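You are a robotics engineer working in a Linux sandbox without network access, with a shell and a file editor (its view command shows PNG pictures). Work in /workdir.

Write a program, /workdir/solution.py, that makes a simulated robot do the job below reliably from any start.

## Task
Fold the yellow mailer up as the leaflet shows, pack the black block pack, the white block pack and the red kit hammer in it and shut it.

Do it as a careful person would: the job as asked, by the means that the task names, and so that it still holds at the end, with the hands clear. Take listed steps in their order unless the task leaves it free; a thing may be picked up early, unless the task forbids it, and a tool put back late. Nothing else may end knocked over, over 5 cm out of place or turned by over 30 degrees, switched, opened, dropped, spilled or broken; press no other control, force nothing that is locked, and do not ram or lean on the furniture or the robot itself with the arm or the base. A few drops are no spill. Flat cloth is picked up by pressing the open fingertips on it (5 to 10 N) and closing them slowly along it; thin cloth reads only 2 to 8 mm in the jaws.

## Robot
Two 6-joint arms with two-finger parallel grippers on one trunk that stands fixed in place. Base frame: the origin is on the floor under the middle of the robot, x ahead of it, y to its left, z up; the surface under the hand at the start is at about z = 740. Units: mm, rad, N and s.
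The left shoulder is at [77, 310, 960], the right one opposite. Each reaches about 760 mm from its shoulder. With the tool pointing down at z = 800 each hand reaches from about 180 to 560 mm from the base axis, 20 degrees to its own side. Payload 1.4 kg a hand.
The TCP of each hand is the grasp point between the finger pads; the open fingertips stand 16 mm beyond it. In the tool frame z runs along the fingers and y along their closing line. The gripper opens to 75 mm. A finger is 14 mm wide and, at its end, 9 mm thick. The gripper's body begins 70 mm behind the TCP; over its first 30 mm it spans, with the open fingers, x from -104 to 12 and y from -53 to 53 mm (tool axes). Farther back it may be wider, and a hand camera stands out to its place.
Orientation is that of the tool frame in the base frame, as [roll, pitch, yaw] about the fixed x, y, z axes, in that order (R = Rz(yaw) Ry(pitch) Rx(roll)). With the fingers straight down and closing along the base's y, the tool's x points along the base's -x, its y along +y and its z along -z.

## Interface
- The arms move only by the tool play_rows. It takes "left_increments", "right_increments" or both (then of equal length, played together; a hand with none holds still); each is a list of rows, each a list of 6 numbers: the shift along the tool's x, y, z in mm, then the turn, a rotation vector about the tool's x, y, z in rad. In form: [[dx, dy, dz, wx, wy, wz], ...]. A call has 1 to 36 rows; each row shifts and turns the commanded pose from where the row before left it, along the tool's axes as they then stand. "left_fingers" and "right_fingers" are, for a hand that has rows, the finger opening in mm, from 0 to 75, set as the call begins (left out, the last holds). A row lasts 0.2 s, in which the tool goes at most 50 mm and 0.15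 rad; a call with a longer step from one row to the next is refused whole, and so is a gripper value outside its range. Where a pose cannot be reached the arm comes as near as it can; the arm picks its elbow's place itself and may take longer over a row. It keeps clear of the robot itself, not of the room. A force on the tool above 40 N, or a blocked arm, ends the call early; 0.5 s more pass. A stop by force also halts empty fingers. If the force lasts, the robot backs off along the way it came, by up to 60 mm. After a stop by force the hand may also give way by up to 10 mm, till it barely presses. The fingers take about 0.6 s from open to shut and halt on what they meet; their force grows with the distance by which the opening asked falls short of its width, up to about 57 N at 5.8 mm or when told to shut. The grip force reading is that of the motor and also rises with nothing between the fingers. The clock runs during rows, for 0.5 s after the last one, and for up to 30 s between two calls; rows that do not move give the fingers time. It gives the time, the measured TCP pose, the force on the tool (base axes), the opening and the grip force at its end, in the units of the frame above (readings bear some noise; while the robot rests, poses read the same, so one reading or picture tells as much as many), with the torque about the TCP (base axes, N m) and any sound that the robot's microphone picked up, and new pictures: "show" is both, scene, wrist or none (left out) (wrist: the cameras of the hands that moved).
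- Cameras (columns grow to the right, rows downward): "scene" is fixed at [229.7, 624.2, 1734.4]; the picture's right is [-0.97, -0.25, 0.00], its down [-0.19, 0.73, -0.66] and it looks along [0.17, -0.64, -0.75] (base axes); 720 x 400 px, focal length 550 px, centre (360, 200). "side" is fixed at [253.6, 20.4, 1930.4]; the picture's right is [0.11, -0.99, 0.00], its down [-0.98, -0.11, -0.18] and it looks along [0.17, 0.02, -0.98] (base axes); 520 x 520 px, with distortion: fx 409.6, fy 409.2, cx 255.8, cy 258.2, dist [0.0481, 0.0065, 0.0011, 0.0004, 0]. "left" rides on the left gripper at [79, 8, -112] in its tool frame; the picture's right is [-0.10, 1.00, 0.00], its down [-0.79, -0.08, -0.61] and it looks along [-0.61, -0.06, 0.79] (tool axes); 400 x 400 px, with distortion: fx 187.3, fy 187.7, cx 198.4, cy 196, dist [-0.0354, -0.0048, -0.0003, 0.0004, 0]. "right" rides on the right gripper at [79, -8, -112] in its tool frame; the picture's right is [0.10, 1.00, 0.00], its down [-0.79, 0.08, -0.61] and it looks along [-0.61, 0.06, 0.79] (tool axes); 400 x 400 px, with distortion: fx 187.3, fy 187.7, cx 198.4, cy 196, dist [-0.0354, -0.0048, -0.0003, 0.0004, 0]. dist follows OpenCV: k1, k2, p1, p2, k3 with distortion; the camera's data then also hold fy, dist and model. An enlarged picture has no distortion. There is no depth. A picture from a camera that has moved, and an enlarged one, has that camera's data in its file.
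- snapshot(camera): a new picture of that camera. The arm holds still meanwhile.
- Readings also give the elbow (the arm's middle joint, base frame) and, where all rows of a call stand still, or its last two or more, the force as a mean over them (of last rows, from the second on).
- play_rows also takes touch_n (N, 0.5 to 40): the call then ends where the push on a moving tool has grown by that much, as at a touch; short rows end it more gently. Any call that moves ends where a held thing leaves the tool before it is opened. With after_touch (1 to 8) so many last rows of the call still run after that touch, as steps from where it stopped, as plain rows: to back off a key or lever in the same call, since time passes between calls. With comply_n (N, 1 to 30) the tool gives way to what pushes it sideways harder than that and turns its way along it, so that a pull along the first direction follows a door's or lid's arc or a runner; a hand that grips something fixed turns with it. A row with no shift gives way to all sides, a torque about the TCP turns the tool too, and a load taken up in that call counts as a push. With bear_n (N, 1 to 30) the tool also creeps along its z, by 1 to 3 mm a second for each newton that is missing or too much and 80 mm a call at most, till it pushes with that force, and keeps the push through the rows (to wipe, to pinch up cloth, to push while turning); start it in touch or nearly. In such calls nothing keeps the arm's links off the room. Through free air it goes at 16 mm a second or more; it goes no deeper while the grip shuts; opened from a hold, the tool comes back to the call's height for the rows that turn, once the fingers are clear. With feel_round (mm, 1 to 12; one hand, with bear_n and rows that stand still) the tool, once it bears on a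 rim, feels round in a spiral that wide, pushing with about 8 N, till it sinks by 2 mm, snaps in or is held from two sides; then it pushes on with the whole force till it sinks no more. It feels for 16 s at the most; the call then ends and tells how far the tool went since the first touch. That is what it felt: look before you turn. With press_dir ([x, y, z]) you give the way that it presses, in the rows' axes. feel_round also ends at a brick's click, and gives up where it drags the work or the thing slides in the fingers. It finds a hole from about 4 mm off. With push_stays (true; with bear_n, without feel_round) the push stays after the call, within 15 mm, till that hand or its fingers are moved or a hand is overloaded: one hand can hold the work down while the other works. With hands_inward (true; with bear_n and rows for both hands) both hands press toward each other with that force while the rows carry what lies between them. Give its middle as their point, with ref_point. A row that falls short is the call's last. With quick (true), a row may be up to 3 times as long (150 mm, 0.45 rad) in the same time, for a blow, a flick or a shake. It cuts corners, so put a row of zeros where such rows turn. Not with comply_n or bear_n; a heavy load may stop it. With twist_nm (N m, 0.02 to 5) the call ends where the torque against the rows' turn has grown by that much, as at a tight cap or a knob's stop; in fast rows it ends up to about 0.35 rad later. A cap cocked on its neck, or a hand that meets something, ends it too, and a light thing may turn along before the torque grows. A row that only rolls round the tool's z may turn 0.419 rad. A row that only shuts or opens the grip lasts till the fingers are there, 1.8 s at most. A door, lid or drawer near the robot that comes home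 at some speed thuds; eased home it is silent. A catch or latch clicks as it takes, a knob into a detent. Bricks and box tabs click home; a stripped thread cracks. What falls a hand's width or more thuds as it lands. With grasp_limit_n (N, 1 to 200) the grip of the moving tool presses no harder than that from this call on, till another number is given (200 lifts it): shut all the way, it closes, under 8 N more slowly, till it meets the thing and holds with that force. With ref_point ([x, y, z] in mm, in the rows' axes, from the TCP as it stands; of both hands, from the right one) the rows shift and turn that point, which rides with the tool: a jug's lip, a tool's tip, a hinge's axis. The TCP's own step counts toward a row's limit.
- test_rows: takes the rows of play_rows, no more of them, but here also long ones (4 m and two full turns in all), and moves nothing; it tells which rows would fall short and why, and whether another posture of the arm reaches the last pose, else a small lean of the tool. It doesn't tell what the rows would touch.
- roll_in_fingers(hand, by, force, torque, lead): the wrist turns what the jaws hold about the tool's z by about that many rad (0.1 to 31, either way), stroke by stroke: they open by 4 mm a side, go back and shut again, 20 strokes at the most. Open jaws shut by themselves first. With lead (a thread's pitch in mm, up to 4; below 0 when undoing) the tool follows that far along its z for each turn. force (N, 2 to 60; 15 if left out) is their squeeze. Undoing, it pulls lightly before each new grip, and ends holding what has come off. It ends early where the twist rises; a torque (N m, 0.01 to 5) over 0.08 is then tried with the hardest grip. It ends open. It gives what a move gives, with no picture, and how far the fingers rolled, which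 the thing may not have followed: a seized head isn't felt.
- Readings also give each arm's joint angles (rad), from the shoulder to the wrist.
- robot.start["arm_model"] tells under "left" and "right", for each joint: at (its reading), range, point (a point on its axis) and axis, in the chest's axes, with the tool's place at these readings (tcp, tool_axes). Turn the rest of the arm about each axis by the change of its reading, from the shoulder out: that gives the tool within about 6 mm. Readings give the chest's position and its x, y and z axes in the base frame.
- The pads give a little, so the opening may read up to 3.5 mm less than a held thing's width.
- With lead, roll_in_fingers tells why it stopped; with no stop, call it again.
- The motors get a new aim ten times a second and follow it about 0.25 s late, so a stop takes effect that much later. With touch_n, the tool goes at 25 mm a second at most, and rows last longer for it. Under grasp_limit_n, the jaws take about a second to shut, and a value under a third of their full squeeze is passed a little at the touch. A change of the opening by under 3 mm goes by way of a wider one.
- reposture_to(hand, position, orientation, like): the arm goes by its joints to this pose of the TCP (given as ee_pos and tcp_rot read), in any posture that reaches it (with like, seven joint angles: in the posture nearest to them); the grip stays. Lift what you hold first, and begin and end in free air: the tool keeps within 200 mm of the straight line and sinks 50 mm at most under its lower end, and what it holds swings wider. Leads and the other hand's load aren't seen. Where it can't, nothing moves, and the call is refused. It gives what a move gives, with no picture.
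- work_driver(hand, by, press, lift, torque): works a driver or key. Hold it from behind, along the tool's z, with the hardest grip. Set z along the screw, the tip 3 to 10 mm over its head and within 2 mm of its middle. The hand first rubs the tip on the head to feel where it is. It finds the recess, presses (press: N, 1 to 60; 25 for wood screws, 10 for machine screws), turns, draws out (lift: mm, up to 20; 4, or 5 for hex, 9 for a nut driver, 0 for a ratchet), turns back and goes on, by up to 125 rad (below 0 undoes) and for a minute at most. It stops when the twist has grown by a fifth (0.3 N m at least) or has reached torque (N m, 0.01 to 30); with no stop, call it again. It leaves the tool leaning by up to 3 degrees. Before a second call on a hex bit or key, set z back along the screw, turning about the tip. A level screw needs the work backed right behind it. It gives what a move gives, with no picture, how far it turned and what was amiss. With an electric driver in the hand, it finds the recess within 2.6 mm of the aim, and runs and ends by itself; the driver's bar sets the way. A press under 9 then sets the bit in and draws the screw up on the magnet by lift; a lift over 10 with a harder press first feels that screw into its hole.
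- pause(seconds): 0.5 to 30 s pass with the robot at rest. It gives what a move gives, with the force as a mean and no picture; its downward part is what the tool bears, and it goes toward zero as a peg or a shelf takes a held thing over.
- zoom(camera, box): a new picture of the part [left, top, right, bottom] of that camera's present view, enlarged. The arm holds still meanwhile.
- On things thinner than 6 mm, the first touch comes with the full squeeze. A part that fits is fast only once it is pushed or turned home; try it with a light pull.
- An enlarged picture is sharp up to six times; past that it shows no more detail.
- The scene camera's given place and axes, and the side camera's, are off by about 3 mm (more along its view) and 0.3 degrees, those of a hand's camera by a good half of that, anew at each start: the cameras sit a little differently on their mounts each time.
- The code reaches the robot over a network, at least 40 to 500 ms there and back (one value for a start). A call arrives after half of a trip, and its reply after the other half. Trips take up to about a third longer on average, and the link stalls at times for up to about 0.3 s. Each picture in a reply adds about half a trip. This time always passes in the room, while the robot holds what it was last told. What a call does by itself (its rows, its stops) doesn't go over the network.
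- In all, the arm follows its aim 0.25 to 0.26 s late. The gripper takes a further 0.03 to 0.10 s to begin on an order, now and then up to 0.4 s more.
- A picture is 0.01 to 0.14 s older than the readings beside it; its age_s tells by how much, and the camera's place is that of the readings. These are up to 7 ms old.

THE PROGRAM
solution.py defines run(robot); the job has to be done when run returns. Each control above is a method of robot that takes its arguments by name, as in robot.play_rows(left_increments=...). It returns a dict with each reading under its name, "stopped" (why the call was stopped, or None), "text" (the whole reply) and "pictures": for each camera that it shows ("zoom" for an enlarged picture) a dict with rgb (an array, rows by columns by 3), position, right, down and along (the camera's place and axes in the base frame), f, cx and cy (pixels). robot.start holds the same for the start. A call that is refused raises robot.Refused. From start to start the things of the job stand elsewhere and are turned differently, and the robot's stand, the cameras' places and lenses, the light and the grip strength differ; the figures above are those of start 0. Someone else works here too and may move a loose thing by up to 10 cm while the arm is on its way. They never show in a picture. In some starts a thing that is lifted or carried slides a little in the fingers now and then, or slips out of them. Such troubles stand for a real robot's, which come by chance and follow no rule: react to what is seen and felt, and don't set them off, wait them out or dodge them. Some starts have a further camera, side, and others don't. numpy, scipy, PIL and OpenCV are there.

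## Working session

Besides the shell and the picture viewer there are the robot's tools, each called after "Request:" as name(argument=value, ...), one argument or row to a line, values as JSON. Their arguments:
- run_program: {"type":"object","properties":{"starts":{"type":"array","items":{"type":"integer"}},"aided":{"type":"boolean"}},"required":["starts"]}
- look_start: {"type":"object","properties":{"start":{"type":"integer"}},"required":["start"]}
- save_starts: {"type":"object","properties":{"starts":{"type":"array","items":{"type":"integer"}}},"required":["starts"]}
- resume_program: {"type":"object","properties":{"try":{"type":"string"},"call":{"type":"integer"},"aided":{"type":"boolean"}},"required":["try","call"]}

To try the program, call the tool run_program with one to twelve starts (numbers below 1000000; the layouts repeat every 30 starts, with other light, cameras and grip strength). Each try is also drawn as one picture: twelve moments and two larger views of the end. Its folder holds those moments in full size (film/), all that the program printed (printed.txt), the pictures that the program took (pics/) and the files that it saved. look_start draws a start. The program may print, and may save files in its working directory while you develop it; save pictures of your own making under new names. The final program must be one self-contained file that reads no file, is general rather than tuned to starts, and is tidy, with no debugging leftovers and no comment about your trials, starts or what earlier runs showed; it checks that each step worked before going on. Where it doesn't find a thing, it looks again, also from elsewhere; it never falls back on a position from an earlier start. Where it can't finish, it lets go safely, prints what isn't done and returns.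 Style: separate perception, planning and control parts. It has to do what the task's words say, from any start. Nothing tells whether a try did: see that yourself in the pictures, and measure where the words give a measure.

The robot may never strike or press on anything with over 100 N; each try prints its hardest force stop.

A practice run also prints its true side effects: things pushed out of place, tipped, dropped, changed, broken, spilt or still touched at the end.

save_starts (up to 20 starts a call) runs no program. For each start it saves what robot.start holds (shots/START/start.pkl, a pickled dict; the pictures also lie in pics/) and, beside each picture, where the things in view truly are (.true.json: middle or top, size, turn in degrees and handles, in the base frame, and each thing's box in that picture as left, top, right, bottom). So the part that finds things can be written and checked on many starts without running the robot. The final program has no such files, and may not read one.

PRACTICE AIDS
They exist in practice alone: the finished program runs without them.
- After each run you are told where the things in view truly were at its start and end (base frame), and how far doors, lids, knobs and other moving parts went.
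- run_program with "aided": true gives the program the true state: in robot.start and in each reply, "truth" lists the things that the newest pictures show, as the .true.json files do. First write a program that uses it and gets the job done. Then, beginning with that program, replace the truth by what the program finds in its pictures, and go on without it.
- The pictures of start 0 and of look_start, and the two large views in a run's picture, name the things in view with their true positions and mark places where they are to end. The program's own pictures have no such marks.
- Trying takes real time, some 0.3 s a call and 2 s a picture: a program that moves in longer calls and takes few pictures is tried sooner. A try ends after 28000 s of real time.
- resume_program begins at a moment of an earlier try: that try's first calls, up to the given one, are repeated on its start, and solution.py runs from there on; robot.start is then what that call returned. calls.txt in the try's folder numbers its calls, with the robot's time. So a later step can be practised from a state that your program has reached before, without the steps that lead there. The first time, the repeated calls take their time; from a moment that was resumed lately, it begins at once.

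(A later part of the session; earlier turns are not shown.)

Request:
run_program(
  starts=[0,1,2,4,5,6,7,8,11,13],
  aided=true,
)

```text
start 0: the program ran to its end; ended at 1171 s after 453 calls; force stops 0; side effects: none; picture: runs/090_start0/film.png
truly, at the start (base frame, mm): yellow mailer middle [382.0, -214.0, 741.0], turned -98.0 degrees; black block pack middle [414.0, 159.0, 756.0], turned -121.0 degrees; yellow mailer inside top [386.0, -214.0, 743.0], turned -98.0 degrees; white block pack middle [490.0, 122.0, 756.0], turned -118.0 degrees; red kit hammer middle [605.0, 65.0, 756.0], turned -26.0 degrees; black two-by-six brick middle [374.0, 441.0, 746.0], turned -91.0 degrees; black two-by-six brick middle [324.0, 438.0, 746.0], turned 92.0 degrees; yellow two-by-two brick middle [423.0, 453.0, 746.0], turned 95.0 degrees; white base plate middle [380.0, 579.0, 742.0], turned -88.0 degrees; black two-by-four brick middle [426.0, 395.0, 746.0], turned 86.0 degrees; yellow mailer front wall middle [282.0, -200.0, 741.0], turned to 0.0 degrees (shut 90.0, open 0.0); black two-by-four brick middle [374.0, 364.0, 746.0], turned 88.0 degrees; black two-by-four brick middle [324.0, 362.0, 746.0], turned -90.0 degrees; yellow mailer left front ear middle [302.0, -66.0, 741.0], turned to -0.0 degrees (shut 90.0, open 0.0); yellow mailer left outer wall middle [403.0, -71.0, 741.0], turned to 0.0 degrees (shut 90.0, open 0.0); black two-by-four brick middle [420.0, 329.0, 746.0], turned -88.0 degrees
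truly, at the end (base frame, mm): yellow mailer middle [403.0, -247.0, 741.0], turned -100.0 degrees; black block pack middle [414.0, 159.0, 756.0], turned -121.0 degrees; yellow mailer inside top [407.0, -247.0, 743.0], turned -100.0 degrees; white block pack middle [490.0, 122.0, 756.0], turned -118.0 degrees; red kit hammer middle [605.0, 65.0, 756.0], turned -26.0 degrees; yellow mailer left inner wall middle [428.0, -108.0, 834.0], turned to 45.0 degrees (shut 90.0, open 0.0); yellow mailer tuck flap middle [482.0, -261.0, 974.0], turned to -0.0 degrees (shut 90.0, open 0.0); yellow mailer left lid wing middle [507.0, -141.0, 878.0], turned to -20.4 degrees (shut 90.0, open 0.0); yellow mailer right lid wing middle [455.0, -382.0, 878.0], turned to -0.0 degrees (shut 90.0, open 0.0); yellow mailer left wall top middle [430.0, -94.0, 799.0], turned to 19.8 degrees (shut 90.0, open 0.0); yellow mailer lid middle [477.0, -260.0, 877.0], turned to 0.7 degrees (shut 90.0, open 0.0); yellow mailer left front ear middle [384.0, -139.0, 777.0], turned to 94.7 degrees (shut 90.0, open 0.0); yellow mailer right inner wall middle [364.0, -464.0, 743.0], turned to 0.0 degrees (shut 90.0, open 0.0); yellow mailer left outer wall middle [426.0, -118.0, 769.0], turned to 50.3 degrees (shut 90.0, open 0.0); yellow mailer left back ear middle [460.0, -149.0, 778.0], turned to 87.0 degrees (shut 90.0, open 0.0); yellow mailer right wall top middle [371.0, -427.0, 742.0], turned to 0.2 degrees (shut 90.0, open 0.0)
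truly, parts that move: yellow mailer front wall turns from 90 (shut) to 0 (open) degrees: 0 at the start, 0 to 148.9 on the way, 87.4 at the end; yellow mailer left front ear turns from 90 (shut) to 0 (open) degrees: -0 at the start, -30.4 to 158.8 on the way, 94.7 at the end; yellow mailer left outer wall turns from 90 (shut) to 0 (open) degrees: 0 at the start, -2.7 to 90.5 on the way, 50.3 at the end; yellow mailer back wall turns from 90 (shut) to 0 (open) degrees: -0 at the start, -0.1 to 151.8 on the way, 86.1 at the end; yellow mailer right inner wall turns from 90 (shut) to 0 (open) degrees: 0 at the start, 0 to 0.2 on the way, 0 at the end; yellow mailer right wall top turns from 90 (shut) to 0 (open) degrees: 0 at the start, -0.2 to 0.2 on the way, 0.2 at the end; yellow mailer right outer wall turns from 90 (shut) to 0 (open) degrees: 0 at the start, -0.1 to 10.4 on the way, 0.6 at the end; yellow mailer right front ear turns from 90 (shut) to 0 (open) degrees: -0 at the start, -30.4 to 144.9 on the way, 85.8 at the end
Trouble: the left hand is held back
Trouble: the left hand is held back
Trouble: the left hand is held back
Trouble: the left hand is held back
Trouble: the left hand is held back
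Trouble: the left hand is held back

start 1: the program ran to its end; ended at 1145 s after 450 calls; force stops 0; side effects: none; picture: runs/090_start1/film.png
truly, at the start (base frame, mm): yellow mailer middle [374.0, -225.0, 741.0], turned -93.0 degrees; black block pack middle [582.0, 260.0, 756.0], turned 118.0 degrees; yellow mailer inside top [378.0, -226.0, 743.0], turned -93.0 degrees; white block pack middle [511.0, 214.0, 756.0], turned 121.0 degrees; red kit hammer middle [403.0, 144.0, 756.0], turned -147.0 degrees; black two-by-six brick middle [324.0, 491.0, 746.0], turned -91.0 degrees; yellow two-by-two brick middle [373.0, 503.0, 746.0], turned 95.0 degrees; black two-by-six brick middle [274.0, 488.0, 746.0], turned 92.0 degrees; black two-by-four brick middle [376.0, 445.0, 746.0], turned 86.0 degrees; black two-by-four brick middle [324.0, 414.0, 746.0], turned 88.0 degrees; black two-by-four brick middle [274.0, 412.0, 746.0], turned -90.0 degrees; white base plate middle [330.0, 629.0, 742.0], turned -88.0 degrees; black two-by-four brick middle [370.0, 379.0, 746.0], turned -88.0 degrees; yellow mailer left front ear middle [281.0, -85.0, 741.0], turned to -0.0 degrees (shut 90.0, open 0.0); yellow mailer left outer wall middle [382.0, -82.0, 741.0], turned to 0.0 degrees (shut 90.0, open 0.0); yellow mailer left wall top middle [384.0, -43.0, 741.0], turned to 0.0 degrees (shut 90.0, open 0.0)
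truly, at the end (base frame, mm): yellow mailer middle [406.0, -244.0, 741.0], turned -100.0 degrees; black block pack middle [582.0, 260.0, 756.0], turned 118.0 degrees; yellow mailer inside top [410.0, -245.0, 743.0], turned -100.0 degrees; white block pack middle [511.0, 214.0, 756.0], turned 121.0 degrees; red kit hammer middle [403.0, 144.0, 756.0], turned -147.0 degrees; yellow mailer front wall middle [338.0, -232.0, 777.0], turned to 86.9 degrees (shut 90.0, open 0.0); yellow mailer left inner wall middle [431.0, -99.0, 833.0], turned to 42.7 degrees (shut 90.0, open 0.0); yellow mailer left front ear middle [386.0, -134.0, 777.0], turned to 89.7 degrees (shut 90.0, open 0.0); yellow mailer right lid wing middle [500.0, -386.0, 868.0], turned to -0.3 degrees (shut 90.0, open 0.0); yellow mailer right inner wall middle [368.0, -462.0, 743.0], turned to 0.1 degrees (shut 90.0, open 0.0); yellow mailer left wall top middle [433.0, -89.0, 797.0], turned to 19.2 degrees (shut 90.0, open 0.0); yellow mailer right front ear middle [350.0, -344.0, 777.0], turned to 84.7 degrees (shut 90.0, open 0.0); yellow mailer right wall top middle [375.0, -424.0, 742.0], turned to 0.3 degrees (shut 90.0, open 0.0); yellow mailer left outer wall middle [428.0, -113.0, 768.0], turned to 47.6 degrees (shut 90.0, open 0.0); yellow mailer right back ear middle [436.0, -358.0, 784.0], turned to 85.3 degrees (shut 90.0, open 0.0); yellow mailer right outer wall middle [381.0, -386.0, 742.0], turned to 0.6 degrees (shut 90.0, open 0.0)
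truly, parts that move: yellow mailer left front ear turns from 90 (shut) to 0 (open) degrees: -0 at the start, -31.6 to 150.9 on the way, 89.7 at the end; yellow mailer left outer wall turns from 90 (shut) to 0 (open) degrees: 0 at the start, -6.1 to 90.4 on the way, 47.6 at the end; yellow mailer left wall top turns from 90 (shut) to 0 (open) degrees: 0 at the start, -2.4 to 41.4 on the way, 19.2 at the end; yellow mailer front wall turns from 90 (shut) to 0 (open) degrees: 0 at the start, 0 to 149.2 on the way, 86.9 at the end; yellow mailer back wall turns from 90 (shut) to 0 (open) degrees: -0 at the start, -0.2 to 151.7 on the way, 70.9 at the end; yellow mailer right inner wall turns from 90 (shut) to 0 (open) degrees: 0 at the start, 0 to 0.2 on the way, 0.1 at the end; yellow mailer right wall top turns from 90 (shut) to 0 (open) degrees: 0 at the start, -0.2 to 0.6 on the way, 0.3 at the end; yellow mailer right outer wall turns from 90 (shut) to 0 (open) degrees: 0 at the start, 0 to 10.5 on the way, 0.6 at the end
Trouble: the left hand is held back
Trouble: the left hand is held back
Trouble: the left hand is held back
Trouble: the left hand is held back
Trouble: the left hand is held back
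Trouble: the left hand is held back

start 2: the program ran to its end; ended at 963 s after 354 calls; force stops 0; side effects: kitbox front is still touched; picture: runs/090_start2/film.png
truly, at the start (base frame, mm): yellow mailer middle [423.0, -228.0, 741.0], turned -72.0 degrees; black block pack middle [368.0, 215.0, 756.0], turned -108.0 degrees; yellow mailer inside top [427.0, -227.0, 743.0], turned -72.0 degrees; white block pack middle [450.0, 195.0, 756.0], turned -105.0 degrees; red kit hammer middle [575.0, 166.0, 756.0], turned -13.0 degrees; black two-by-six brick middle [324.0, 538.0, 746.0], turned 92.0 degrees; black two-by-six brick middle [374.0, 541.0, 746.0], turned -91.0 degrees; black two-by-four brick middle [324.0, 462.0, 746.0], turned -90.0 degrees; black two-by-four brick middle [374.0, 464.0, 746.0], turned 88.0 degrees; yellow mailer left front ear middle [286.0, -130.0, 741.0], turned to -0.0 degrees (shut 90.0, open 0.0); black two-by-four brick middle [426.0, 495.0, 746.0], turned 86.0 degrees; yellow mailer front wall middle [326.0, -259.0, 741.0], turned to 0.0 degrees (shut 90.0, open 0.0); yellow two-by-two brick middle [423.0, 553.0, 746.0], turned 95.0 degrees; yellow mailer left outer wall middle [379.0, -91.0, 741.0], turned to 0.0 degrees (shut 90.0, open 0.0); black two-by-four brick middle [420.0, 429.0, 746.0], turned -88.0 degrees; yellow mailer left wall top middle [368.0, -54.0, 741.0], turned to 0.0 degrees (shut 90.0, open 0.0)
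truly, at the end (base frame, mm): yellow mailer middle [396.0, -95.0, 741.0], turned -102.0 degrees; black block pack middle [368.0, 215.0, 756.0], turned -108.0 degrees; yellow mailer inside top [400.0, -96.0, 743.0], turned -102.0 degrees; white block pack middle [450.0, 195.0, 756.0], turned -105.0 degrees; red kit hammer middle [575.0, 166.0, 756.0], turned -13.0 degrees; yellow mailer left front ear middle [382.0, 15.0, 776.0], turned to 89.6 degrees (shut 90.0, open 0.0); yellow mailer front wall middle [331.0, -82.0, 777.0], turned to 90.0 degrees (shut 90.0, open 0.0); yellow mailer left wall top middle [417.0, 8.0, 813.0], turned to 80.8 degrees (shut 90.0, open 0.0); yellow mailer left inner wall middle [417.0, 4.0, 779.0], turned to 98.5 degrees (shut 90.0, open 0.0); yellow mailer left outer wall middle [418.0, 11.0, 777.0], turned to 89.7 degrees (shut 90.0, open 0.0); yellow mailer left back ear middle [453.0, 0.0, 776.0], turned to 89.6 degrees (shut 90.0, open 0.0); yellow mailer right lid wing middle [437.0, -230.0, 878.0], turned to 0.6 degrees (shut 90.0, open 0.0); yellow mailer right wall top middle [375.0, -199.0, 814.0], turned to 69.7 degrees (shut 90.0, open 0.0); yellow mailer back wall middle [462.0, -109.0, 777.0], turned to 89.3 degrees (shut 90.0, open 0.0); yellow mailer left lid wing middle [487.0, 12.0, 878.0], turned to 1.1 degrees (shut 90.0, open 0.0); yellow mailer lid middle [462.0, -109.0, 877.0], turned to 0.6 degrees (shut 90.0, open 0.0)
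truly, parts that move: yellow mailer left front ear turns from 90 (shut) to 0 (open) degrees: -0 at the start, -27.8 to 150.5 on the way, 89.6 at the end; yellow mailer front wall turns from 90 (shut) to 0 (open) degrees: 0 at the start, 0 to 147.8 on the way, 90 at the end; yellow mailer left outer wall turns from 90 (shut) to 0 (open) degrees: 0 at the start, 0 to 90.3 on the way, 89.7 at the end; yellow mailer left wall top turns from 90 (shut) to 0 (open) degrees: 0 at the start, 0 to 99.7 on the way, 80.8 at the end; yellow mailer right front ear turns from 90 (shut) to 0 (open) degrees: -0 at the start, -27.8 to 139 on the way, 89.6 at the end; yellow mailer right wall top turns from 90 (shut) to 0 (open) degrees: 0 at the start, 0 to 99.4 on the way, 69.7 at the end; yellow mailer right inner wall turns from 90 (shut) to 0 (open) degrees: 0 at the start, 0 to 110.8 on the way, 106.8 at the end; yellow mailer right outer wall turns from 90 (shut) to 0 (open) degrees: 0 at the start, -2.9 to 90.3 on the way, 89.7 at the end
Trouble: the right hand finds no free way

start 4: the program ran to its end; ended at 1274 s after 474 calls; force stops 0; side effects: none; picture: runs/090_start4/film.png
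truly, at the start (base frame, mm): yellow mailer middle [431.0, -262.0, 741.0], turned -69.0 degrees; black block pack middle [639.0, 212.0, 756.0], turned 103.0 degrees; yellow mailer inside top [435.0, -260.0, 743.0], turned -69.0 degrees; white block pack middle [558.0, 186.0, 756.0], turned 106.0 degrees; red kit hammer middle [436.0, 147.0, 756.0], turned -162.0 degrees; yellow mailer left front ear middle [288.0, -172.0, 741.0], turned to -0.0 degrees (shut 90.0, open 0.0); black two-by-four brick middle [324.0, 412.0, 746.0], turned -90.0 degrees; yellow mailer left outer wall middle [379.0, -127.0, 741.0], turned to 0.0 degrees (shut 90.0, open 0.0); black two-by-six brick middle [324.0, 488.0, 746.0], turned 92.0 degrees; yellow mailer front wall middle [336.0, -298.0, 741.0], turned to 0.0 degrees (shut 90.0, open 0.0); yellow mailer left wall top middle [365.0, -91.0, 741.0], turned to 0.0 degrees (shut 90.0, open 0.0); black two-by-four brick middle [374.0, 414.0, 746.0], turned 88.0 degrees; black two-by-six brick middle [374.0, 491.0, 746.0], turned -91.0 degrees; yellow mailer left inner wall middle [351.0, -55.0, 741.0], turned to 0.0 degrees (shut 90.0, open 0.0); black two-by-four brick middle [426.0, 445.0, 746.0], turned 86.0 degrees; black two-by-four brick middle [420.0, 379.0, 746.0], turned -88.0 degrees
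truly, at the end (base frame, mm): yellow mailer middle [415.0, -248.0, 741.0], turned -100.0 degrees; black block pack middle [639.0, 212.0, 756.0], turned 103.0 degrees; yellow mailer inside top [418.0, -249.0, 743.0], turned -100.0 degrees; white block pack middle [558.0, 186.0, 756.0], turned 106.0 degrees; red kit hammer middle [436.0, 147.0, 756.0], turned -162.0 degrees; yellow mailer front wall middle [347.0, -236.0, 777.0], turned to 86.8 degrees (shut 90.0, open 0.0); yellow mailer left inner wall middle [441.0, -102.0, 833.0], turned to 43.0 degrees (shut 90.0, open 0.0); yellow mailer left front ear middle [396.0, -138.0, 777.0], turned to 91.2 degrees (shut 90.0, open 0.0); yellow mailer right lid wing middle [503.0, -390.0, 870.0], turned to 0.5 degrees (shut 90.0, open 0.0); yellow mailer right inner wall middle [375.0, -465.0, 743.0], turned to 0.0 degrees (shut 90.0, open 0.0); yellow mailer left wall top middle [443.0, -93.0, 797.0], turned to 18.6 degrees (shut 90.0, open 0.0); yellow mailer right front ear middle [357.0, -348.0, 777.0], turned to 82.2 degrees (shut 90.0, open 0.0); yellow mailer right wall top middle [382.0, -428.0, 742.0], turned to 0.2 degrees (shut 90.0, open 0.0); yellow mailer left outer wall middle [438.0, -118.0, 768.0], turned to 47.3 degrees (shut 90.0, open 0.0); yellow mailer right back ear middle [444.0, -363.0, 784.0], turned to 84.2 degrees (shut 90.0, open 0.0); yellow mailer right outer wall middle [389.0, -390.0, 742.0], turned to 0.6 degrees (shut 90.0, open 0.0)
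truly, parts that move: yellow mailer left front ear turns from 90 (shut) to 0 (open) degrees: -0 at the start, -27.8 to 153.2 on the way, 91.2 at the end; yellow mailer left outer wall turns from 90 (shut) to 0 (open) degrees: 0 at the start, -0.1 to 90.6 on the way, 47.3 at the end; yellow mailer front wall turns from 90 (shut) to 0 (open) degrees: 0 at the start, 0 to 148.3 on the way, 86.8 at the end; yellow mailer left wall top turns from 90 (shut) to 0 (open) degrees: 0 at the start, 0 to 40.9 on the way, 18.6 at the end; yellow mailer left inner wall turns from 90 (shut) to 0 (open) degrees: 0 at the start, 0 to 82.9 on the way, 43 at the end; yellow mailer right front ear turns from 90 (shut) to 0 (open) degrees: -0 at the start, -27.8 to 138.9 on the way, 82.2 at the end; yellow mailer right outer wall turns from 90 (shut) to 0 (open) degrees: 0 at the start, -0.1 to 10.4 on the way, 0.6 at the end; yellow mailer right wall top turns from 90 (shut) to 0 (open) degrees: 0 at the start, -0.2 to 0.3 on the way, 0.2 at the end
Trouble: the right hand finds no free way
Trouble: the left hand is held back
Trouble: the left hand is held back
Trouble: the left hand is held back
Trouble: the left hand is held back
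Trouble: the left hand is held back
Trouble: the left hand is held back

start 5: the program ran to its end; ended at 1251 s after 503 calls; force stops 0; side effects: goods board was pushed out of place; picture: runs/090_start5/film.png
truly, at the start (base frame, mm): yellow mailer middle [451.0, -257.0, 741.0], turned -115.0 degrees; black block pack middle [628.0, 91.0, 756.0], turned 88.0 degrees; yellow mailer inside top [455.0, -258.0, 743.0], turned -115.0 degrees; white block pack middle [543.0, 87.0, 756.0], turned 91.0 degrees; red kit hammer middle [415.0, 81.0, 756.0], turned -177.0 degrees; yellow mailer front wall middle [359.0, -214.0, 741.0], turned to 0.0 degrees (shut 90.0, open 0.0); yellow mailer left front ear middle [416.0, -92.0, 741.0], turned to -0.0 degrees (shut 90.0, open 0.0); yellow mailer right front ear middle [303.0, -337.0, 741.0], turned to -0.0 degrees (shut 90.0, open 0.0); black two-by-six brick middle [324.0, 388.0, 746.0], turned 92.0 degrees; black two-by-six brick middle [374.0, 391.0, 746.0], turned -91.0 degrees; black two-by-four brick middle [324.0, 312.0, 746.0], turned -90.0 degrees; yellow mailer left outer wall middle [511.0, -126.0, 741.0], turned to 0.0 degrees (shut 90.0, open 0.0); black two-by-four brick middle [374.0, 314.0, 746.0], turned 88.0 degrees; yellow two-by-two brick middle [423.0, 403.0, 746.0], turned 95.0 degrees; yellow mailer right outer wall middle [391.0, -387.0, 741.0], turned to 0.0 degrees (shut 90.0, open 0.0); white base plate middle [380.0, 529.0, 742.0], turned -88.0 degrees
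truly, at the end (base frame, mm): yellow mailer middle [407.0, -247.0, 741.0], turned -101.0 degrees; black block pack middle [730.0, 132.0, 756.0], turned 103.0 degrees; yellow mailer inside top [411.0, -248.0, 743.0], turned -101.0 degrees; white block pack middle [649.0, 105.0, 756.0], turned 107.0 degrees; red kit hammer middle [528.0, 66.0, 756.0], turned -162.0 degrees; yellow mailer front wall middle [341.0, -234.0, 777.0], turned to 87.6 degrees (shut 90.0, open 0.0); yellow mailer right lid wing middle [495.0, -390.0, 870.0], turned to 0.0 degrees (shut 90.0, open 0.0); yellow mailer left inner wall middle [435.0, -105.0, 833.0], turned to 42.9 degrees (shut 90.0, open 0.0); yellow mailer left front ear middle [390.0, -137.0, 777.0], turned to 89.7 degrees (shut 90.0, open 0.0); yellow mailer right inner wall middle [365.0, -464.0, 743.0], turned to 0.1 degrees (shut 90.0, open 0.0); yellow mailer left wall top middle [437.0, -93.0, 798.0], turned to 20.5 degrees (shut 90.0, open 0.0); yellow mailer right wall top middle [372.0, -427.0, 742.0], turned to 0.4 degrees (shut 90.0, open 0.0); yellow mailer right front ear middle [349.0, -346.0, 777.0], turned to 84.0 degrees (shut 90.0, open 0.0); yellow mailer right back ear middle [436.0, -362.0, 784.0], turned to 86.3 degrees (shut 90.0, open 0.0); yellow mailer left outer wall middle [433.0, -117.0, 768.0], turned to 48.3 degrees (shut 90.0, open 0.0); yellow mailer right outer wall middle [380.0, -388.0, 742.0], turned to 0.6 degrees (shut 90.0, open 0.0)
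truly, parts that move: yellow mailer front wall turns from 90 (shut) to 0 (open) degrees: 0 at the start, 0 to 149.3 on the way, 87.6 at the end; yellow mailer left front ear turns from 90 (shut) to 0 (open) degrees: -0 at the start, -32 to 150.9 on the way, 89.7 at the end; yellow mailer right front ear turns from 90 (shut) to 0 (open) degrees: -0 at the start, -32 to 142 on the way, 84 at the end; yellow mailer left outer wall turns from 90 (shut) to 0 (open) degrees: 0 at the start, -1.9 to 90.4 on the way, 48.3 at the end; yellow mailer right outer wall turns from 90 (shut) to 0 (open) degrees: 0 at the start, -0.1 to 10.5 on the way, 0.6 at the end; yellow mailer right inner wall turns from 90 (shut) to 0 (open) degrees: 0 at the start, 0 to 0.2 on the way, 0.1 at the end; yellow mailer right wall top turns from 90 (shut) to 0 (open) degrees: 0 at the start, -0.2 to 0.4 on the way, 0.4 at the end; yellow mailer right back ear turns from 90 (shut) to 0 (open) degrees: 0 at the start, -46.2 to 145.5 on the way, 86.3 at the end
Trouble: stopped in row 6 (right hand): the held thing left the tool; the commanded pose is now the measured one
Trouble: the left hand is held back
Trouble: the left hand is held back
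Trouble: the left hand is held back
Trouble: the left hand is held back
Trouble: the left hand is held back
Trouble: the left hand is held back

start 6: the program ran to its end; ended at 1279 s after 531 calls; force stops 0; side effects: none; picture: runs/090_start6/film.png
truly, at the start (base frame, mm): yellow mailer middle [372.0, -120.0, 741.0], turned -99.0 degrees; black block pack middle [572.0, 366.0, 756.0], turned 179.0 degrees; yellow mailer inside top [376.0, -121.0, 743.0], turned -99.0 degrees; white block pack middle [577.0, 281.0, 756.0], turned -178.0 degrees; red kit hammer middle [586.0, 153.0, 756.0], turned -86.0 degrees; black two-by-four brick middle [370.0, 429.0, 746.0], turned -88.0 degrees; yellow mailer front wall middle [271.0, -104.0, 741.0], turned to 0.0 degrees (shut 90.0, open 0.0); black two-by-four brick middle [324.0, 464.0, 746.0], turned 88.0 degrees; yellow mailer left inner wall middle [407.0, 98.0, 741.0], turned to 0.0 degrees (shut 90.0, open 0.0); black two-by-four brick middle [274.0, 462.0, 746.0], turned -90.0 degrees; order board middle [580.0, 241.0, 744.0], turned -176.0 degrees; black two-by-four brick middle [376.0, 495.0, 746.0], turned 86.0 degrees; yellow mailer left front ear middle [294.0, 29.0, 741.0], turned to -0.0 degrees (shut 90.0, open 0.0); yellow mailer left wall top middle [401.0, 61.0, 741.0], turned to 0.0 degrees (shut 90.0, open 0.0); yellow mailer right front ear middle [251.0, -238.0, 741.0], turned to -0.0 degrees (shut 90.0, open 0.0); yellow mailer left outer wall middle [395.0, 22.0, 741.0], turned to 0.0 degrees (shut 90.0, open 0.0)
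truly, at the end (base frame, mm): yellow mailer middle [409.0, -94.0, 741.0], turned -91.0 degrees; black block pack middle [413.0, -129.0, 751.0], turned 178.0 degrees; yellow mailer inside top [413.0, -94.0, 743.0], turned -91.0 degrees; white block pack middle [419.0, -57.0, 751.0], turned 178.0 degrees; red kit hammer middle [411.0, -94.0, 768.0], turned -91.0 degrees; yellow mailer left wall top middle [412.0, 11.0, 813.0], turned to 84.8 degrees (shut 90.0, open 0.0); yellow mailer left outer wall middle [412.0, 14.0, 777.0], turned to 89.6 degrees (shut 90.0, open 0.0); yellow mailer left inner wall middle [412.0, 7.0, 778.0], turned to 94.6 degrees (shut 90.0, open 0.0); yellow mailer left back ear middle [447.0, 10.0, 775.0], turned to 89.6 degrees (shut 90.0, open 0.0); yellow mailer left lid wing middle [412.0, 1.0, 783.0], turned to 93.2 degrees (shut 90.0, open 0.0); yellow mailer left front ear middle [375.0, 12.0, 776.0], turned to 89.6 degrees (shut 90.0, open 0.0); yellow mailer lid middle [409.0, -94.0, 810.0], turned to 91.0 degrees (shut 90.0, open 0.0); yellow mailer back wall middle [475.0, -96.0, 777.0], turned to 91.1 degrees (shut 90.0, open 0.0); yellow mailer tuck flap middle [345.0, -93.0, 776.0], turned to 88.7 degrees (shut 90.0, open 0.0); yellow mailer front wall middle [342.0, -93.0, 777.0], turned to 89.2 degrees (shut 90.0, open 0.0); order board middle [580.0, 241.0, 744.0], turned -176.0 degrees
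truly, parts that move: yellow mailer front wall turns from 90 (shut) to 0 (open) degrees: 0 at the start, 0 to 148.9 on the way, 89.2 at the end; yellow mailer left inner wall turns from 90 (shut) to 0 (open) degrees: 0 at the start, 0 to 111.1 on the way, 94.6 at the end; yellow mailer left front ear turns from 90 (shut) to 0 (open) degrees: -0 at the start, -30.5 to 155.7 on the way, 89.6 at the end; yellow mailer left wall top turns from 90 (shut) to 0 (open) degrees: 0 at the start, 0 to 99.5 on the way, 84.8 at the end; yellow mailer right front ear turns from 90 (shut) to 0 (open) degrees: -0 at the start, -30.5 to 139.2 on the way, 89.6 at the end; yellow mailer left outer wall turns from 90 (shut) to 0 (open) degrees: 0 at the start, 0 to 90.4 on the way, 89.6 at the end; yellow mailer right outer wall turns from 90 (shut) to 0 (open) degrees: 0 at the start, -1.2 to 90.3 on the way, 89.7 at the end; yellow mailer right wall top turns from 90 (shut) to 0 (open) degrees: 0 at the start, -0.1 to 99.5 on the way, 81.8 at the end
Trouble: the right hand finds no free way
Trouble: stopped in row 10 (left hand): the held thing left the tool; the commanded pose is now the measured one
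Trouble: the left fingers do not hold what they should

start 7: the program ran to its end; ended at 1208 s after 461 calls; force stops 0; side effects: goods board was pushed out of place; picture: runs/090_start7/film.png
truly, at the start (base frame, mm): yellow mailer middle [404.0, -243.0, 741.0], turned -72.0 degrees; black block pack middle [417.0, 65.0, 756.0], turned -78.0 degrees; yellow mailer inside top [408.0, -242.0, 743.0], turned -72.0 degrees; white block pack middle [498.0, 90.0, 756.0], turned -74.0 degrees; red kit hammer middle [620.0, 128.0, 756.0], turned 17.0 degrees; yellow mailer left front ear middle [266.0, -146.0, 741.0], turned to -0.0 degrees (shut 90.0, open 0.0); black two-by-six brick middle [324.0, 438.0, 746.0], turned 92.0 degrees; black two-by-four brick middle [324.0, 362.0, 746.0], turned -90.0 degrees; yellow mailer left outer wall middle [359.0, -106.0, 741.0], turned to 0.0 degrees (shut 90.0, open 0.0); black two-by-six brick middle [374.0, 441.0, 746.0], turned -91.0 degrees; black two-by-four brick middle [374.0, 364.0, 746.0], turned 88.0 degrees; yellow mailer left wall top middle [347.0, -69.0, 741.0], turned to 0.0 degrees (shut 90.0, open 0.0); yellow mailer front wall middle [308.0, -275.0, 741.0], turned to 0.0 degrees (shut 90.0, open 0.0); yellow mailer left inner wall middle [335.0, -33.0, 741.0], turned to 0.0 degrees (shut 90.0, open 0.0); yellow two-by-two brick middle [423.0, 453.0, 746.0], turned 95.0 degrees; black two-by-four brick middle [426.0, 395.0, 746.0], turned 86.0 degrees
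truly, at the end (base frame, mm): yellow mailer middle [400.0, -254.0, 741.0], turned -100.0 degrees; black block pack middle [512.0, 74.0, 756.0], turned -65.0 degrees; yellow mailer inside top [404.0, -255.0, 743.0], turned -100.0 degrees; white block pack middle [586.0, 117.0, 756.0], turned -61.0 degrees; red kit hammer middle [696.0, 181.0, 756.0], turned 30.0 degrees; yellow mailer front wall middle [332.0, -242.0, 777.0], turned to 86.5 degrees (shut 90.0, open 0.0); yellow mailer left inner wall middle [425.0, -110.0, 834.0], turned to 42.7 degrees (shut 90.0, open 0.0); yellow mailer right lid wing middle [492.0, -396.0, 870.0], turned to 0.3 degrees (shut 90.0, open 0.0); yellow mailer left front ear middle [379.0, -148.0, 777.0], turned to 97.8 degrees (shut 90.0, open 0.0); yellow mailer right inner wall middle [362.0, -472.0, 743.0], turned to 0.1 degrees (shut 90.0, open 0.0); yellow mailer left wall top middle [427.0, -100.0, 798.0], turned to 18.8 degrees (shut 90.0, open 0.0); yellow mailer right front ear middle [343.0, -355.0, 777.0], turned to 81.8 degrees (shut 90.0, open 0.0); yellow mailer right wall top middle [368.0, -434.0, 742.0], turned to 0.5 degrees (shut 90.0, open 0.0); yellow mailer right back ear middle [431.0, -369.0, 784.0], turned to 84.8 degrees (shut 90.0, open 0.0); yellow mailer left outer wall middle [423.0, -124.0, 768.0], turned to 48.4 degrees (shut 90.0, open 0.0); yellow mailer right outer wall middle [375.0, -396.0, 742.0], turned to 0.6 degrees (shut 90.0, open 0.0)
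truly, parts that move: yellow mailer left front ear turns from 90 (shut) to 0 (open) degrees: -0 at the start, -31.2 to 163.6 on the way, 97.8 at the end; yellow mailer left outer wall turns from 90 (shut) to 0 (open) degrees: 0 at the start, -1.3 to 90.6 on the way, 48.4 at the end; yellow mailer left wall top turns from 90 (shut) to 0 (open) degrees: 0 at the start, -0.1 to 42 on the way, 18.8 at the end; yellow mailer front wall turns from 90 (shut) to 0 (open) degrees: 0 at the start, 0 to 149.1 on the way, 86.5 at the end; yellow mailer left inner wall turns from 90 (shut) to 0 (open) degrees: 0 at the start, -0.1 to 83.8 on the way, 42.7 at the end; yellow mailer right front ear turns from 90 (shut) to 0 (open) degrees: -0 at the start, -31.2 to 138.6 on the way, 81.8 at the end; yellow mailer right wall top turns from 90 (shut) to 0 (open) degrees: 0 at the start, -0.2 to 0.6 on the way, 0.5 at the end; yellow mailer right outer wall turns from 90 (shut) to 0 (open) degrees: 0 at the start, 0 to 10.4 on the way, 0.6 at the end
Trouble: the left hand is held back
Trouble: the left hand is held back
Trouble: the left hand is held back
Trouble: the left hand is held back
Trouble: the left hand is held back
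Trouble: the left hand is held back

start 8: the program ran to its end; ended at 932 s after 300 calls; force stops 0; side effects: kitbox front is still touched; picture: runs/090_start8/film.png
truly, at the start (base frame, mm): yellow mailer middle [317.0, -217.0, 741.0], turned -80.0 degrees; black block pack middle [452.0, 41.0, 756.0], turned -14.0 degrees; yellow mailer inside top [321.0, -216.0, 743.0], turned -80.0 degrees; white block pack middle [465.0, 124.0, 756.0], turned -11.0 degrees; red kit hammer middle [485.0, 251.0, 756.0], turned 81.0 degrees; black two-by-six brick middle [274.0, 441.0, 746.0], turned -91.0 degrees; black two-by-six brick middle [224.0, 438.0, 746.0], turned 92.0 degrees; yellow two-by-two brick middle [323.0, 453.0, 746.0], turned 95.0 degrees; black two-by-four brick middle [326.0, 395.0, 746.0], turned 86.0 degrees; black two-by-four brick middle [274.0, 364.0, 746.0], turned 88.0 degrees; black two-by-four brick middle [224.0, 362.0, 746.0], turned -90.0 degrees; black two-by-four brick middle [320.0, 329.0, 746.0], turned -88.0 degrees; yellow mailer front wall middle [217.0, -234.0, 741.0], turned to 0.0 degrees (shut 90.0, open 0.0); white base plate middle [280.0, 579.0, 742.0], turned -88.0 degrees; yellow mailer left outer wall middle [292.0, -75.0, 741.0], turned to 0.0 degrees (shut 90.0, open 0.0); yellow mailer left front ear middle [195.0, -101.0, 741.0], turned to -0.0 degrees (shut 90.0, open 0.0)
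truly, at the end (base frame, mm): yellow mailer middle [375.0, -269.0, 741.0], turned -103.0 degrees; black block pack middle [469.0, 49.0, 756.0], turned -7.0 degrees; yellow mailer inside top [379.0, -270.0, 743.0], turned -103.0 degrees; white block pack middle [486.0, 116.0, 756.0], turned -4.0 degrees; red kit hammer middle [492.0, 244.0, 756.0], turned 88.0 degrees; yellow mailer right front ear middle [314.0, -366.0, 777.0], turned to 83.6 degrees (shut 90.0, open 0.0); yellow mailer front wall middle [309.0, -253.0, 777.0], turned to 87.4 degrees (shut 90.0, open 0.0); yellow mailer right back ear middle [391.0, -384.0, 779.0], turned to 82.8 degrees (shut 90.0, open 0.0); yellow mailer right outer wall middle [343.0, -409.0, 742.0], turned to 0.0 degrees (shut 90.0, open 0.0); yellow mailer back wall middle [444.0, -285.0, 777.0], turned to 82.6 degrees (shut 90.0, open 0.0); yellow mailer left lid wing middle [493.0, -170.0, 876.0], turned to -18.7 degrees (shut 90.0, open 0.0); yellow mailer left front ear middle [360.0, -162.0, 777.0], turned to 98.2 degrees (shut 90.0, open 0.0); yellow mailer right lid wing middle [429.0, -408.0, 877.0], turned to 0.0 degrees (shut 90.0, open 0.0); yellow mailer lid middle [457.0, -288.0, 876.0], turned to 0.1 degrees (shut 90.0, open 0.0); yellow mailer right inner wall middle [325.0, -484.0, 742.0], turned to 0.1 degrees (shut 90.0, open 0.0); yellow mailer tuck flap middle [469.0, -290.0, 972.0], turned to -0.0 degrees (shut 90.0, open 0.0)
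truly, parts that move: yellow mailer front wall turns from 90 (shut) to 0 (open) degrees: 0 at the start, 0 to 148.3 on the way, 87.4 at the end; yellow mailer left outer wall turns from 90 (shut) to 0 (open) degrees: 0 at the start, 0 to 0.7 on the way, 0 at the end; yellow mailer left front ear turns from 90 (shut) to 0 (open) degrees: -0 at the start, -27.8 to 163.9 on the way, 98.2 at the end; yellow mailer back wall turns from 90 (shut) to 0 (open) degrees: -0 at the start, -0 to 152.1 on the way, 82.6 at the end; yellow mailer right back ear turns from 90 (shut) to 0 (open) degrees: 0 at the start, -44.9 to 139.9 on the way, 82.8 at the end; yellow mailer right outer wall turns from 90 (shut) to 0 (open) degrees: 0 at the start, -0.5 to 0.6 on the way, 0 at the end; yellow mailer right inner wall turns from 90 (shut) to 0 (open) degrees: 0 at the start, 0 to 0.2 on the way, 0.1 at the end; yellow mailer right wall top turns from 90 (shut) to 0 (open) degrees: 0 at the start, -0.2 to 0.2 on the way, -0.2 at the end

start 11: the program ran to its end; ended at 1672 s after 567 calls; force stops 0; side effects: goods board was pushed out of place; picture: runs/090_start11/film.png
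truly, at the start (base frame, mm): yellow mailer middle [396.0, -294.0, 741.0], turned -98.0 degrees; black block pack middle [385.0, 68.0, 756.0], turned -93.0 degrees; yellow mailer inside top [400.0, -294.0, 743.0], turned -98.0 degrees; white block pack middle [470.0, 71.0, 756.0], turned -89.0 degrees; red kit hammer middle [598.0, 76.0, 756.0], turned 2.0 degrees; black two-by-six brick middle [374.0, 391.0, 746.0], turned -91.0 degrees; yellow two-by-two brick middle [423.0, 403.0, 746.0], turned 95.0 degrees; white base plate middle [380.0, 529.0, 742.0], turned -88.0 degrees; black two-by-six brick middle [324.0, 388.0, 746.0], turned 92.0 degrees; black two-by-four brick middle [426.0, 345.0, 746.0], turned 86.0 degrees; black two-by-four brick middle [374.0, 314.0, 746.0], turned 88.0 degrees; black two-by-four brick middle [324.0, 312.0, 746.0], turned -90.0 degrees; yellow mailer front wall middle [295.0, -280.0, 741.0], turned to 0.0 degrees (shut 90.0, open 0.0); yellow mailer left front ear middle [314.0, -147.0, 741.0], turned to -0.0 degrees (shut 90.0, open 0.0); black two-by-four brick middle [420.0, 279.0, 746.0], turned -88.0 degrees; yellow mailer left outer wall middle [415.0, -151.0, 741.0], turned to 0.0 degrees (shut 90.0, open 0.0)
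truly, at the end (base frame, mm): yellow mailer middle [389.0, -251.0, 741.0], turned -101.0 degrees; black block pack middle [471.0, 48.0, 756.0], turned -80.0 degrees; yellow mailer inside top [393.0, -252.0, 743.0], turned -101.0 degrees; white block pack middle [553.0, 69.0, 756.0], turned -77.0 degrees; red kit hammer middle [676.0, 102.0, 756.0], turned 15.0 degrees; yellow mailer left inner wall middle [417.0, -112.0, 835.0], turned to 44.0 degrees (shut 90.0, open 0.0); yellow mailer left wall top middle [419.0, -99.0, 800.0], turned to 19.2 degrees (shut 90.0, open 0.0); yellow mailer right lid wing middle [476.0, -394.0, 870.0], turned to 0.0 degrees (shut 90.0, open 0.0); yellow mailer left lid wing middle [537.0, -159.0, 865.0], turned to -35.6 degrees (shut 90.0, open 0.0); yellow mailer left front ear middle [372.0, -140.0, 777.0], turned to 89.6 degrees (shut 90.0, open 0.0); yellow mailer tuck flap middle [532.0, -279.0, 960.0], turned to -0.0 degrees (shut 90.0, open 0.0); yellow mailer left outer wall middle [415.0, -122.0, 769.0], turned to 50.6 degrees (shut 90.0, open 0.0); yellow mailer right inner wall middle [347.0, -468.0, 743.0], turned to 0.1 degrees (shut 90.0, open 0.0); yellow mailer left back ear middle [458.0, -156.0, 784.0], turned to 86.3 degrees (shut 90.0, open 0.0); yellow mailer right front ear middle [331.0, -350.0, 777.0], turned to 82.6 degrees (shut 90.0, open 0.0); yellow mailer lid middle [499.0, -273.0, 870.0], turned to -0.7 degrees (shut 90.0, open 0.0)
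truly, parts that move: yellow mailer front wall turns from 90 (shut) to 0 (open) degrees: 0 at the start, 0 to 149.2 on the way, 87.4 at the end; yellow mailer left front ear turns from 90 (shut) to 0 (open) degrees: -0 at the start, -31.9 to 150.7 on the way, 89.6 at the end; yellow mailer left outer wall turns from 90 (shut) to 0 (open) degrees: 0 at the start, -0.8 to 90.4 on the way, 50.6 at the end; yellow mailer right wall top turns from 90 (shut) to 0 (open) degrees: 0 at the start, -0.3 to 0.6 on the way, 0.5 at the end; yellow mailer right outer wall turns from 90 (shut) to 0 (open) degrees: 0 at the start, 0 to 10.3 on the way, 0.6 at the end; yellow mailer right inner wall turns from 90 (shut) to 0 (open) degrees: 0 at the start, -0.1 to 0.3 on the way, 0.1 at the end; yellow mailer right front ear turns from 90 (shut) to 0 (open) degrees: -0 at the start, -31.9 to 139.8 on the way, 82.6 at the end; yellow mailer right back ear turns from 90 (shut) to 0 (open) degrees: 0 at the start, -46 to 141.2 on the way, 83.4 at the end
Trouble: the mailer cannot be made out
Trouble: the left hand finds no free way
Trouble: the left hand finds no free way
Trouble: the left hand finds no free way
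Trouble: the left hand is held back
Trouble: the left hand is held back
Trouble: the left hand is held back
Trouble: the left hand is held back
Trouble: the left hand is held back
Trouble: the left hand is held back

start 13: the program ran to its end; ended at 1179 s after 470 calls; force stops 0; side effects: none; picture: runs/090_start13/film.png
truly, at the start (base frame, mm): yellow mailer middle [380.0, -107.0, 741.0], turned -61.0 degrees; black block pack middle [530.0, 251.0, 756.0], turned 83.0 degrees; yellow mailer inside top [384.0, -105.0, 743.0], turned -61.0 degrees; white block pack middle [445.0, 253.0, 756.0], turned 87.0 degrees; red kit hammer middle [317.0, 256.0, 756.0], turned 178.0 degrees; yellow mailer left front ear middle [226.0, -39.0, 741.0], turned to -0.0 degrees (shut 90.0, open 0.0); yellow mailer left outer wall middle [309.0, 18.0, 741.0], turned to 0.0 degrees (shut 90.0, open 0.0); yellow mailer left wall top middle [290.0, 52.0, 741.0], turned to 0.0 degrees (shut 90.0, open 0.0); yellow mailer front wall middle [292.0, -157.0, 741.0], turned to 0.0 degrees (shut 90.0, open 0.0); yellow mailer left inner wall middle [271.0, 85.0, 741.0], turned to 0.0 degrees (shut 90.0, open 0.0); yellow mailer left back ear middle [402.0, 60.0, 741.0], turned to 0.0 degrees (shut 90.0, open 0.0); order board middle [405.0, 254.0, 744.0], turned 88.0 degrees; yellow mailer back wall middle [469.0, -57.0, 741.0], turned to -0.0 degrees (shut 90.0, open 0.0); black two-by-four brick middle [370.0, 429.0, 746.0], turned -88.0 degrees; yellow mailer right front ear middle [359.0, -274.0, 741.0], turned to -0.0 degrees (shut 90.0, open 0.0); black two-by-four brick middle [324.0, 464.0, 746.0], turned 88.0 degrees
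truly, at the end (base frame, mm): yellow mailer middle [400.0, -251.0, 741.0], turned -101.0 degrees; black block pack middle [530.0, 251.0, 756.0], turned 83.0 degrees; yellow mailer inside top [404.0, -252.0, 743.0], turned -101.0 degrees; white block pack middle [445.0, 253.0, 756.0], turned 87.0 degrees; red kit hammer middle [317.0, 256.0, 756.0], turned 178.0 degrees; yellow mailer tuck flap middle [490.0, -268.0, 973.0], turned to -0.5 degrees (shut 90.0, open 0.0); yellow mailer left lid wing middle [510.0, -147.0, 877.0], turned to -18.2 degrees (shut 90.0, open 0.0); yellow mailer left inner wall middle [422.0, -131.0, 818.0], turned to 71.4 degrees (shut 90.0, open 0.0); yellow mailer lid middle [479.0, -266.0, 877.0], turned to -0.4 degrees (shut 90.0, open 0.0); yellow mailer left wall top middle [428.0, -100.0, 800.0], turned to 32.3 degrees (shut 90.0, open 0.0); yellow mailer left front ear middle [382.0, -141.0, 777.0], turned to 89.5 degrees (shut 90.0, open 0.0); yellow mailer left back ear middle [459.0, -154.0, 779.0], turned to 87.8 degrees (shut 90.0, open 0.0); yellow mailer left outer wall middle [424.0, -123.0, 769.0], turned to 51.1 degrees (shut 90.0, open 0.0); yellow mailer right lid wing middle [457.0, -388.0, 878.0], turned to 0.5 degrees (shut 90.0, open 0.0); yellow mailer front wall middle [333.0, -239.0, 777.0], turned to 87.5 degrees (shut 90.0, open 0.0); yellow mailer back wall middle [469.0, -264.0, 777.0], turned to 84.1 degrees (shut 90.0, open 0.0)
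truly, parts that move: yellow mailer left front ear turns from 90 (shut) to 0 (open) degrees: -0 at the start, -33.5 to 159 on the way, 89.5 at the end; yellow mailer left outer wall turns from 90 (shut) to 0 (open) degrees: 0 at the start, -0.6 to 90.5 on the way, 51.1 at the end; yellow mailer left wall top turns from 90 (shut) to 0 (open) degrees: 0 at the start, -0.1 to 62.1 on the way, 32.3 at the end; yellow mailer front wall turns from 90 (shut) to 0 (open) degrees: 0 at the start, 0 to 149.6 on the way, 87.5 at the end; yellow mailer left inner wall turns from 90 (shut) to 0 (open) degrees: 0 at the start, -0.1 to 123.4 on the way, 71.4 at the end; yellow mailer left back ear turns from 90 (shut) to 0 (open) degrees: 0 at the start, -44.9 to 147.2 on the way, 87.8 at the end; yellow mailer back wall turns from 90 (shut) to 0 (open) degrees: -0 at the start, -0.2 to 152.1 on the way, 84.1 at the end; yellow mailer right front ear turns from 90 (shut) to 0 (open) degrees: -0 at the start, -33.5 to 141.5 on the way, 75.4 at the end
Trouble: the left hand is held back
Trouble: the left hand is held back
Trouble: the left hand is held back
Trouble: the left hand is held back
Trouble: the left hand is held back
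```

```bash
pkill -f 'sleep 120'; cat /tmp/mem.txt | awk 'NR%6==1{printf "%s ",$3} NR%6==2{printf "%s; ",$(NF-2)}'; echo; cd /workdir/runs; for k in 0 6; do echo "## $k"; sed -n '/^== 4/,/TROUBLE\|^== 7/p' 090_start$k/log.txt | grep -v 'plan\|REALIGN' | sed -E 's/ +/ /g; s/ w [0-9.]+//' | cut -c1-130 | head -62; done
```

```text
376 0.77,; 2500 1.41,; 2514 0.99,; 2536 1.66,; 2547 0.36,; 2560 0.82,; 2144 0.62,; 1925 1.05,; 586 0.31,; 485 0.28,; 482 0.10,; 120 
## 0
== 4 folding the right ears in call 165 t411 cpu40
 167 over l [-79 74 80] err [-2 -2 3] 1deg M(-0,2,-0.2)
 168 down l [-72 56 52] err [ 0 -2 4] 1deg 
 169 close l [-74 56 51] err [-1 -2 3] 0deg 
 170 swing l [-69 55 52] err [-1 -3 4] 1deg F=87
 171 press l [-69 56 50] err [-1 -2 1] 0deg 
 place (400,-247,-10.0) slide 27 0 tuck@roll | 0 tuck@roll 2.6s
 172 carry l [-18 119 50] err [-2 -2 2] 1deg B=89 L=1 M(8,36,-34.2)
176 t438 look r (402,-246,-9.1) 0.88 d(2,-1,0.4) F=87[88]
 178 over r [-103 -142 22] err [ 0 -1 -1] 0deg M(-2,1,-0.4)
 180 push r [-35 -76 26] err [-7 1 -1] 2deg rfe=145 rbe=-23 M(3,3,0.6)
 181 back r [ -20 -120 30] err [1 0 2] 1deg rfe=86
 182 away r [ -30 -174 85] err [0 1 0] 1deg 
186 t473 look r (407,-243,-8.6) 0.84 d(2,0,-0.2) rfe=85[86]
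 188 over r [ 106 -139 16] err [-1 -3 -1] 1deg M(-2,-0,0.2)
 190 push r [ 39 -77 16] err [ 6 -7 -2] 2deg B=76 rbe=145
 191 back r [ 21 -116 21] err [2 0 3] 0deg rbe=89
 192 away r [ 10 -177 66] err [ 0 1 -1] 1deg rbe=86
196 t515 look r (407,-242,-8.8) 0.83 d(1,1,-0.3) B=76[76] rbe=86[86]
== 5 folding the left ears in call 196 t515 cpu57
 197 let go l [-73 54 49] err [0 0 0] 0deg 
 198 away l [-76 79 93] err [-2 -3 -2] 0deg 
 201 over r [-68 -80 80] err [ 3 -3 2] 1deg 
 202 down r [-66 -60 51] err [ 3 -2 2] 0deg 
 203 close r [-68 -61 49] err [ 1 -3 1] 0deg M(3,-1,-0.7)
 204 swing r [-67 -60 49] err [ 1 -2 1] 0deg 
 205 press r [-67 -61 48] err [ 1 -3 0] 0deg 
 place (400,-243,-10.0) slide 26 1.9s
 206 carry r [-69 -61 49] err [ 7 -3 0] 1deg 
210 t550 look l (408,-247,-9.4) 0.76 d(-0,-3,0.1)
 212 over l [-101 140 25] err [1 0 2] 0deg M(0,3,-0.1)
 214 push l [-37 71 23] err [-8 -6 -4] 1deg lfe=159
 215 back l [-24 119 24] err [-3 -1 -4] 1deg lfe=97
 216 away l [-32 183 73] err [ 1 0 -3] 0deg 
220 t589 look l (411,-247,-10.4) 0.79 d(-0,-2,0.1) lfe=94[95]
 222 over l [101 145 23] err [ 7 -3 13] 2deg lbe=-2
 224 push l [43 82 14] err [ 4 11 -11] 3deg lbe=146 M(-5,-0,-1.1)
 225 back l [ 22 116 23] err [-2 -1 -5] 0deg lbe=87
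 226 away l [ 10 176 72] err [ 2 -2 -2] 0deg 
230 t634 look l (404,-250,-11.2) 0.79 d(0,-3,0.3) lbe=86
== 6 rolling the left wall into its slots call 230 t634 cpu75
 232 over l [123 130 121] err [1 4 0] 0deg B=70 M(-0,3,-0.3)
 233 nudge l [ 90 124 134] err [-1 -2 2] 0deg 
 234 away l [ 96 177 127] err [-1 -1 -5] 0deg 
 235 tip r [-71 -67 57] err [ 1 -4 -1] 1deg ro=10
 237 over l [ -7 282 40] err [ 1 -1 4] 1deg lo=-2
 238 under l [ -3 247 37] err [ 5 12 1] 2deg M(-0,-2,0.7)
 239 level r [-71 -59 49] err [ 1 -5 0] 1deg lo=12 lt=9 li=8 ro=1 M(-2,1,-0.3)
 240 roll l [ -2 185 114] err [6 3 4] 1deg lo=50 lt=11 li=10
 241 roll l [ -3 177 114] err [ 5 -4 4] 1deg lo=72 lt=8 li=7
 242 roll l [ -7 128 116] err [ 1 -2 3] 1deg lbe=92 lo=90 lt=11 li=10
 243 roll l [-7 99 94] err [ 1 -2 1] 0deg lbe=97 lt=42 li=14
 244 roll l [-7 90 66] err [1 2 3] 0deg lt=36 li=53
 245 roll l [-6 90 58] err [ 2 -11 18] 3deg lbe=93 lt=21 li=84
245 TROUBLE the left hand is held back
## 6
== 4 folding the right ears in call 165 t398 cpu40
 167 over l [-71 79 79] err [-1 3 1] 0deg M(-0,4,-0.4)
 168 down l [-69 61 49] err [0 3 1] 0deg 
 169 close l [-69 60 50] err [0 2 2] 0deg F=87
 170 swing l [-69 59 50] err [-1 1 1] 0deg 
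 171 press l [-69 59 48] err [-1 1 0] 0deg 
 place (400,-247,-10.0) slide 52 2 tuck@roll | 2 tuck@roll 2.1s
 172 carry l [-14 82 48] err [12 -3 0] 2deg B=89 M(11,-5,-37.4)
176 t420 look r (421,-239,-7.5) 0.88 d(2,-1,0.2)
 178 over r [-103 -142 22] err [ 0 -1 0] 0deg M(-2,1,-0.2)
 180 push r [-34 -74 29] err [-5 3 0] 1deg rfe=139 rbe=-22
 181 back r [ -22 -118 29] err [ 1 2 -1] 1deg rfe=86
 182 away r [ -36 -164 88] err [-1 4 -2] 1deg rfe=83
186 t458 look r (421,-238,-7.7) 0.88 d(3,0,0.1) rfe=82[83]
186 TROUBLE the right hand finds no free way
```

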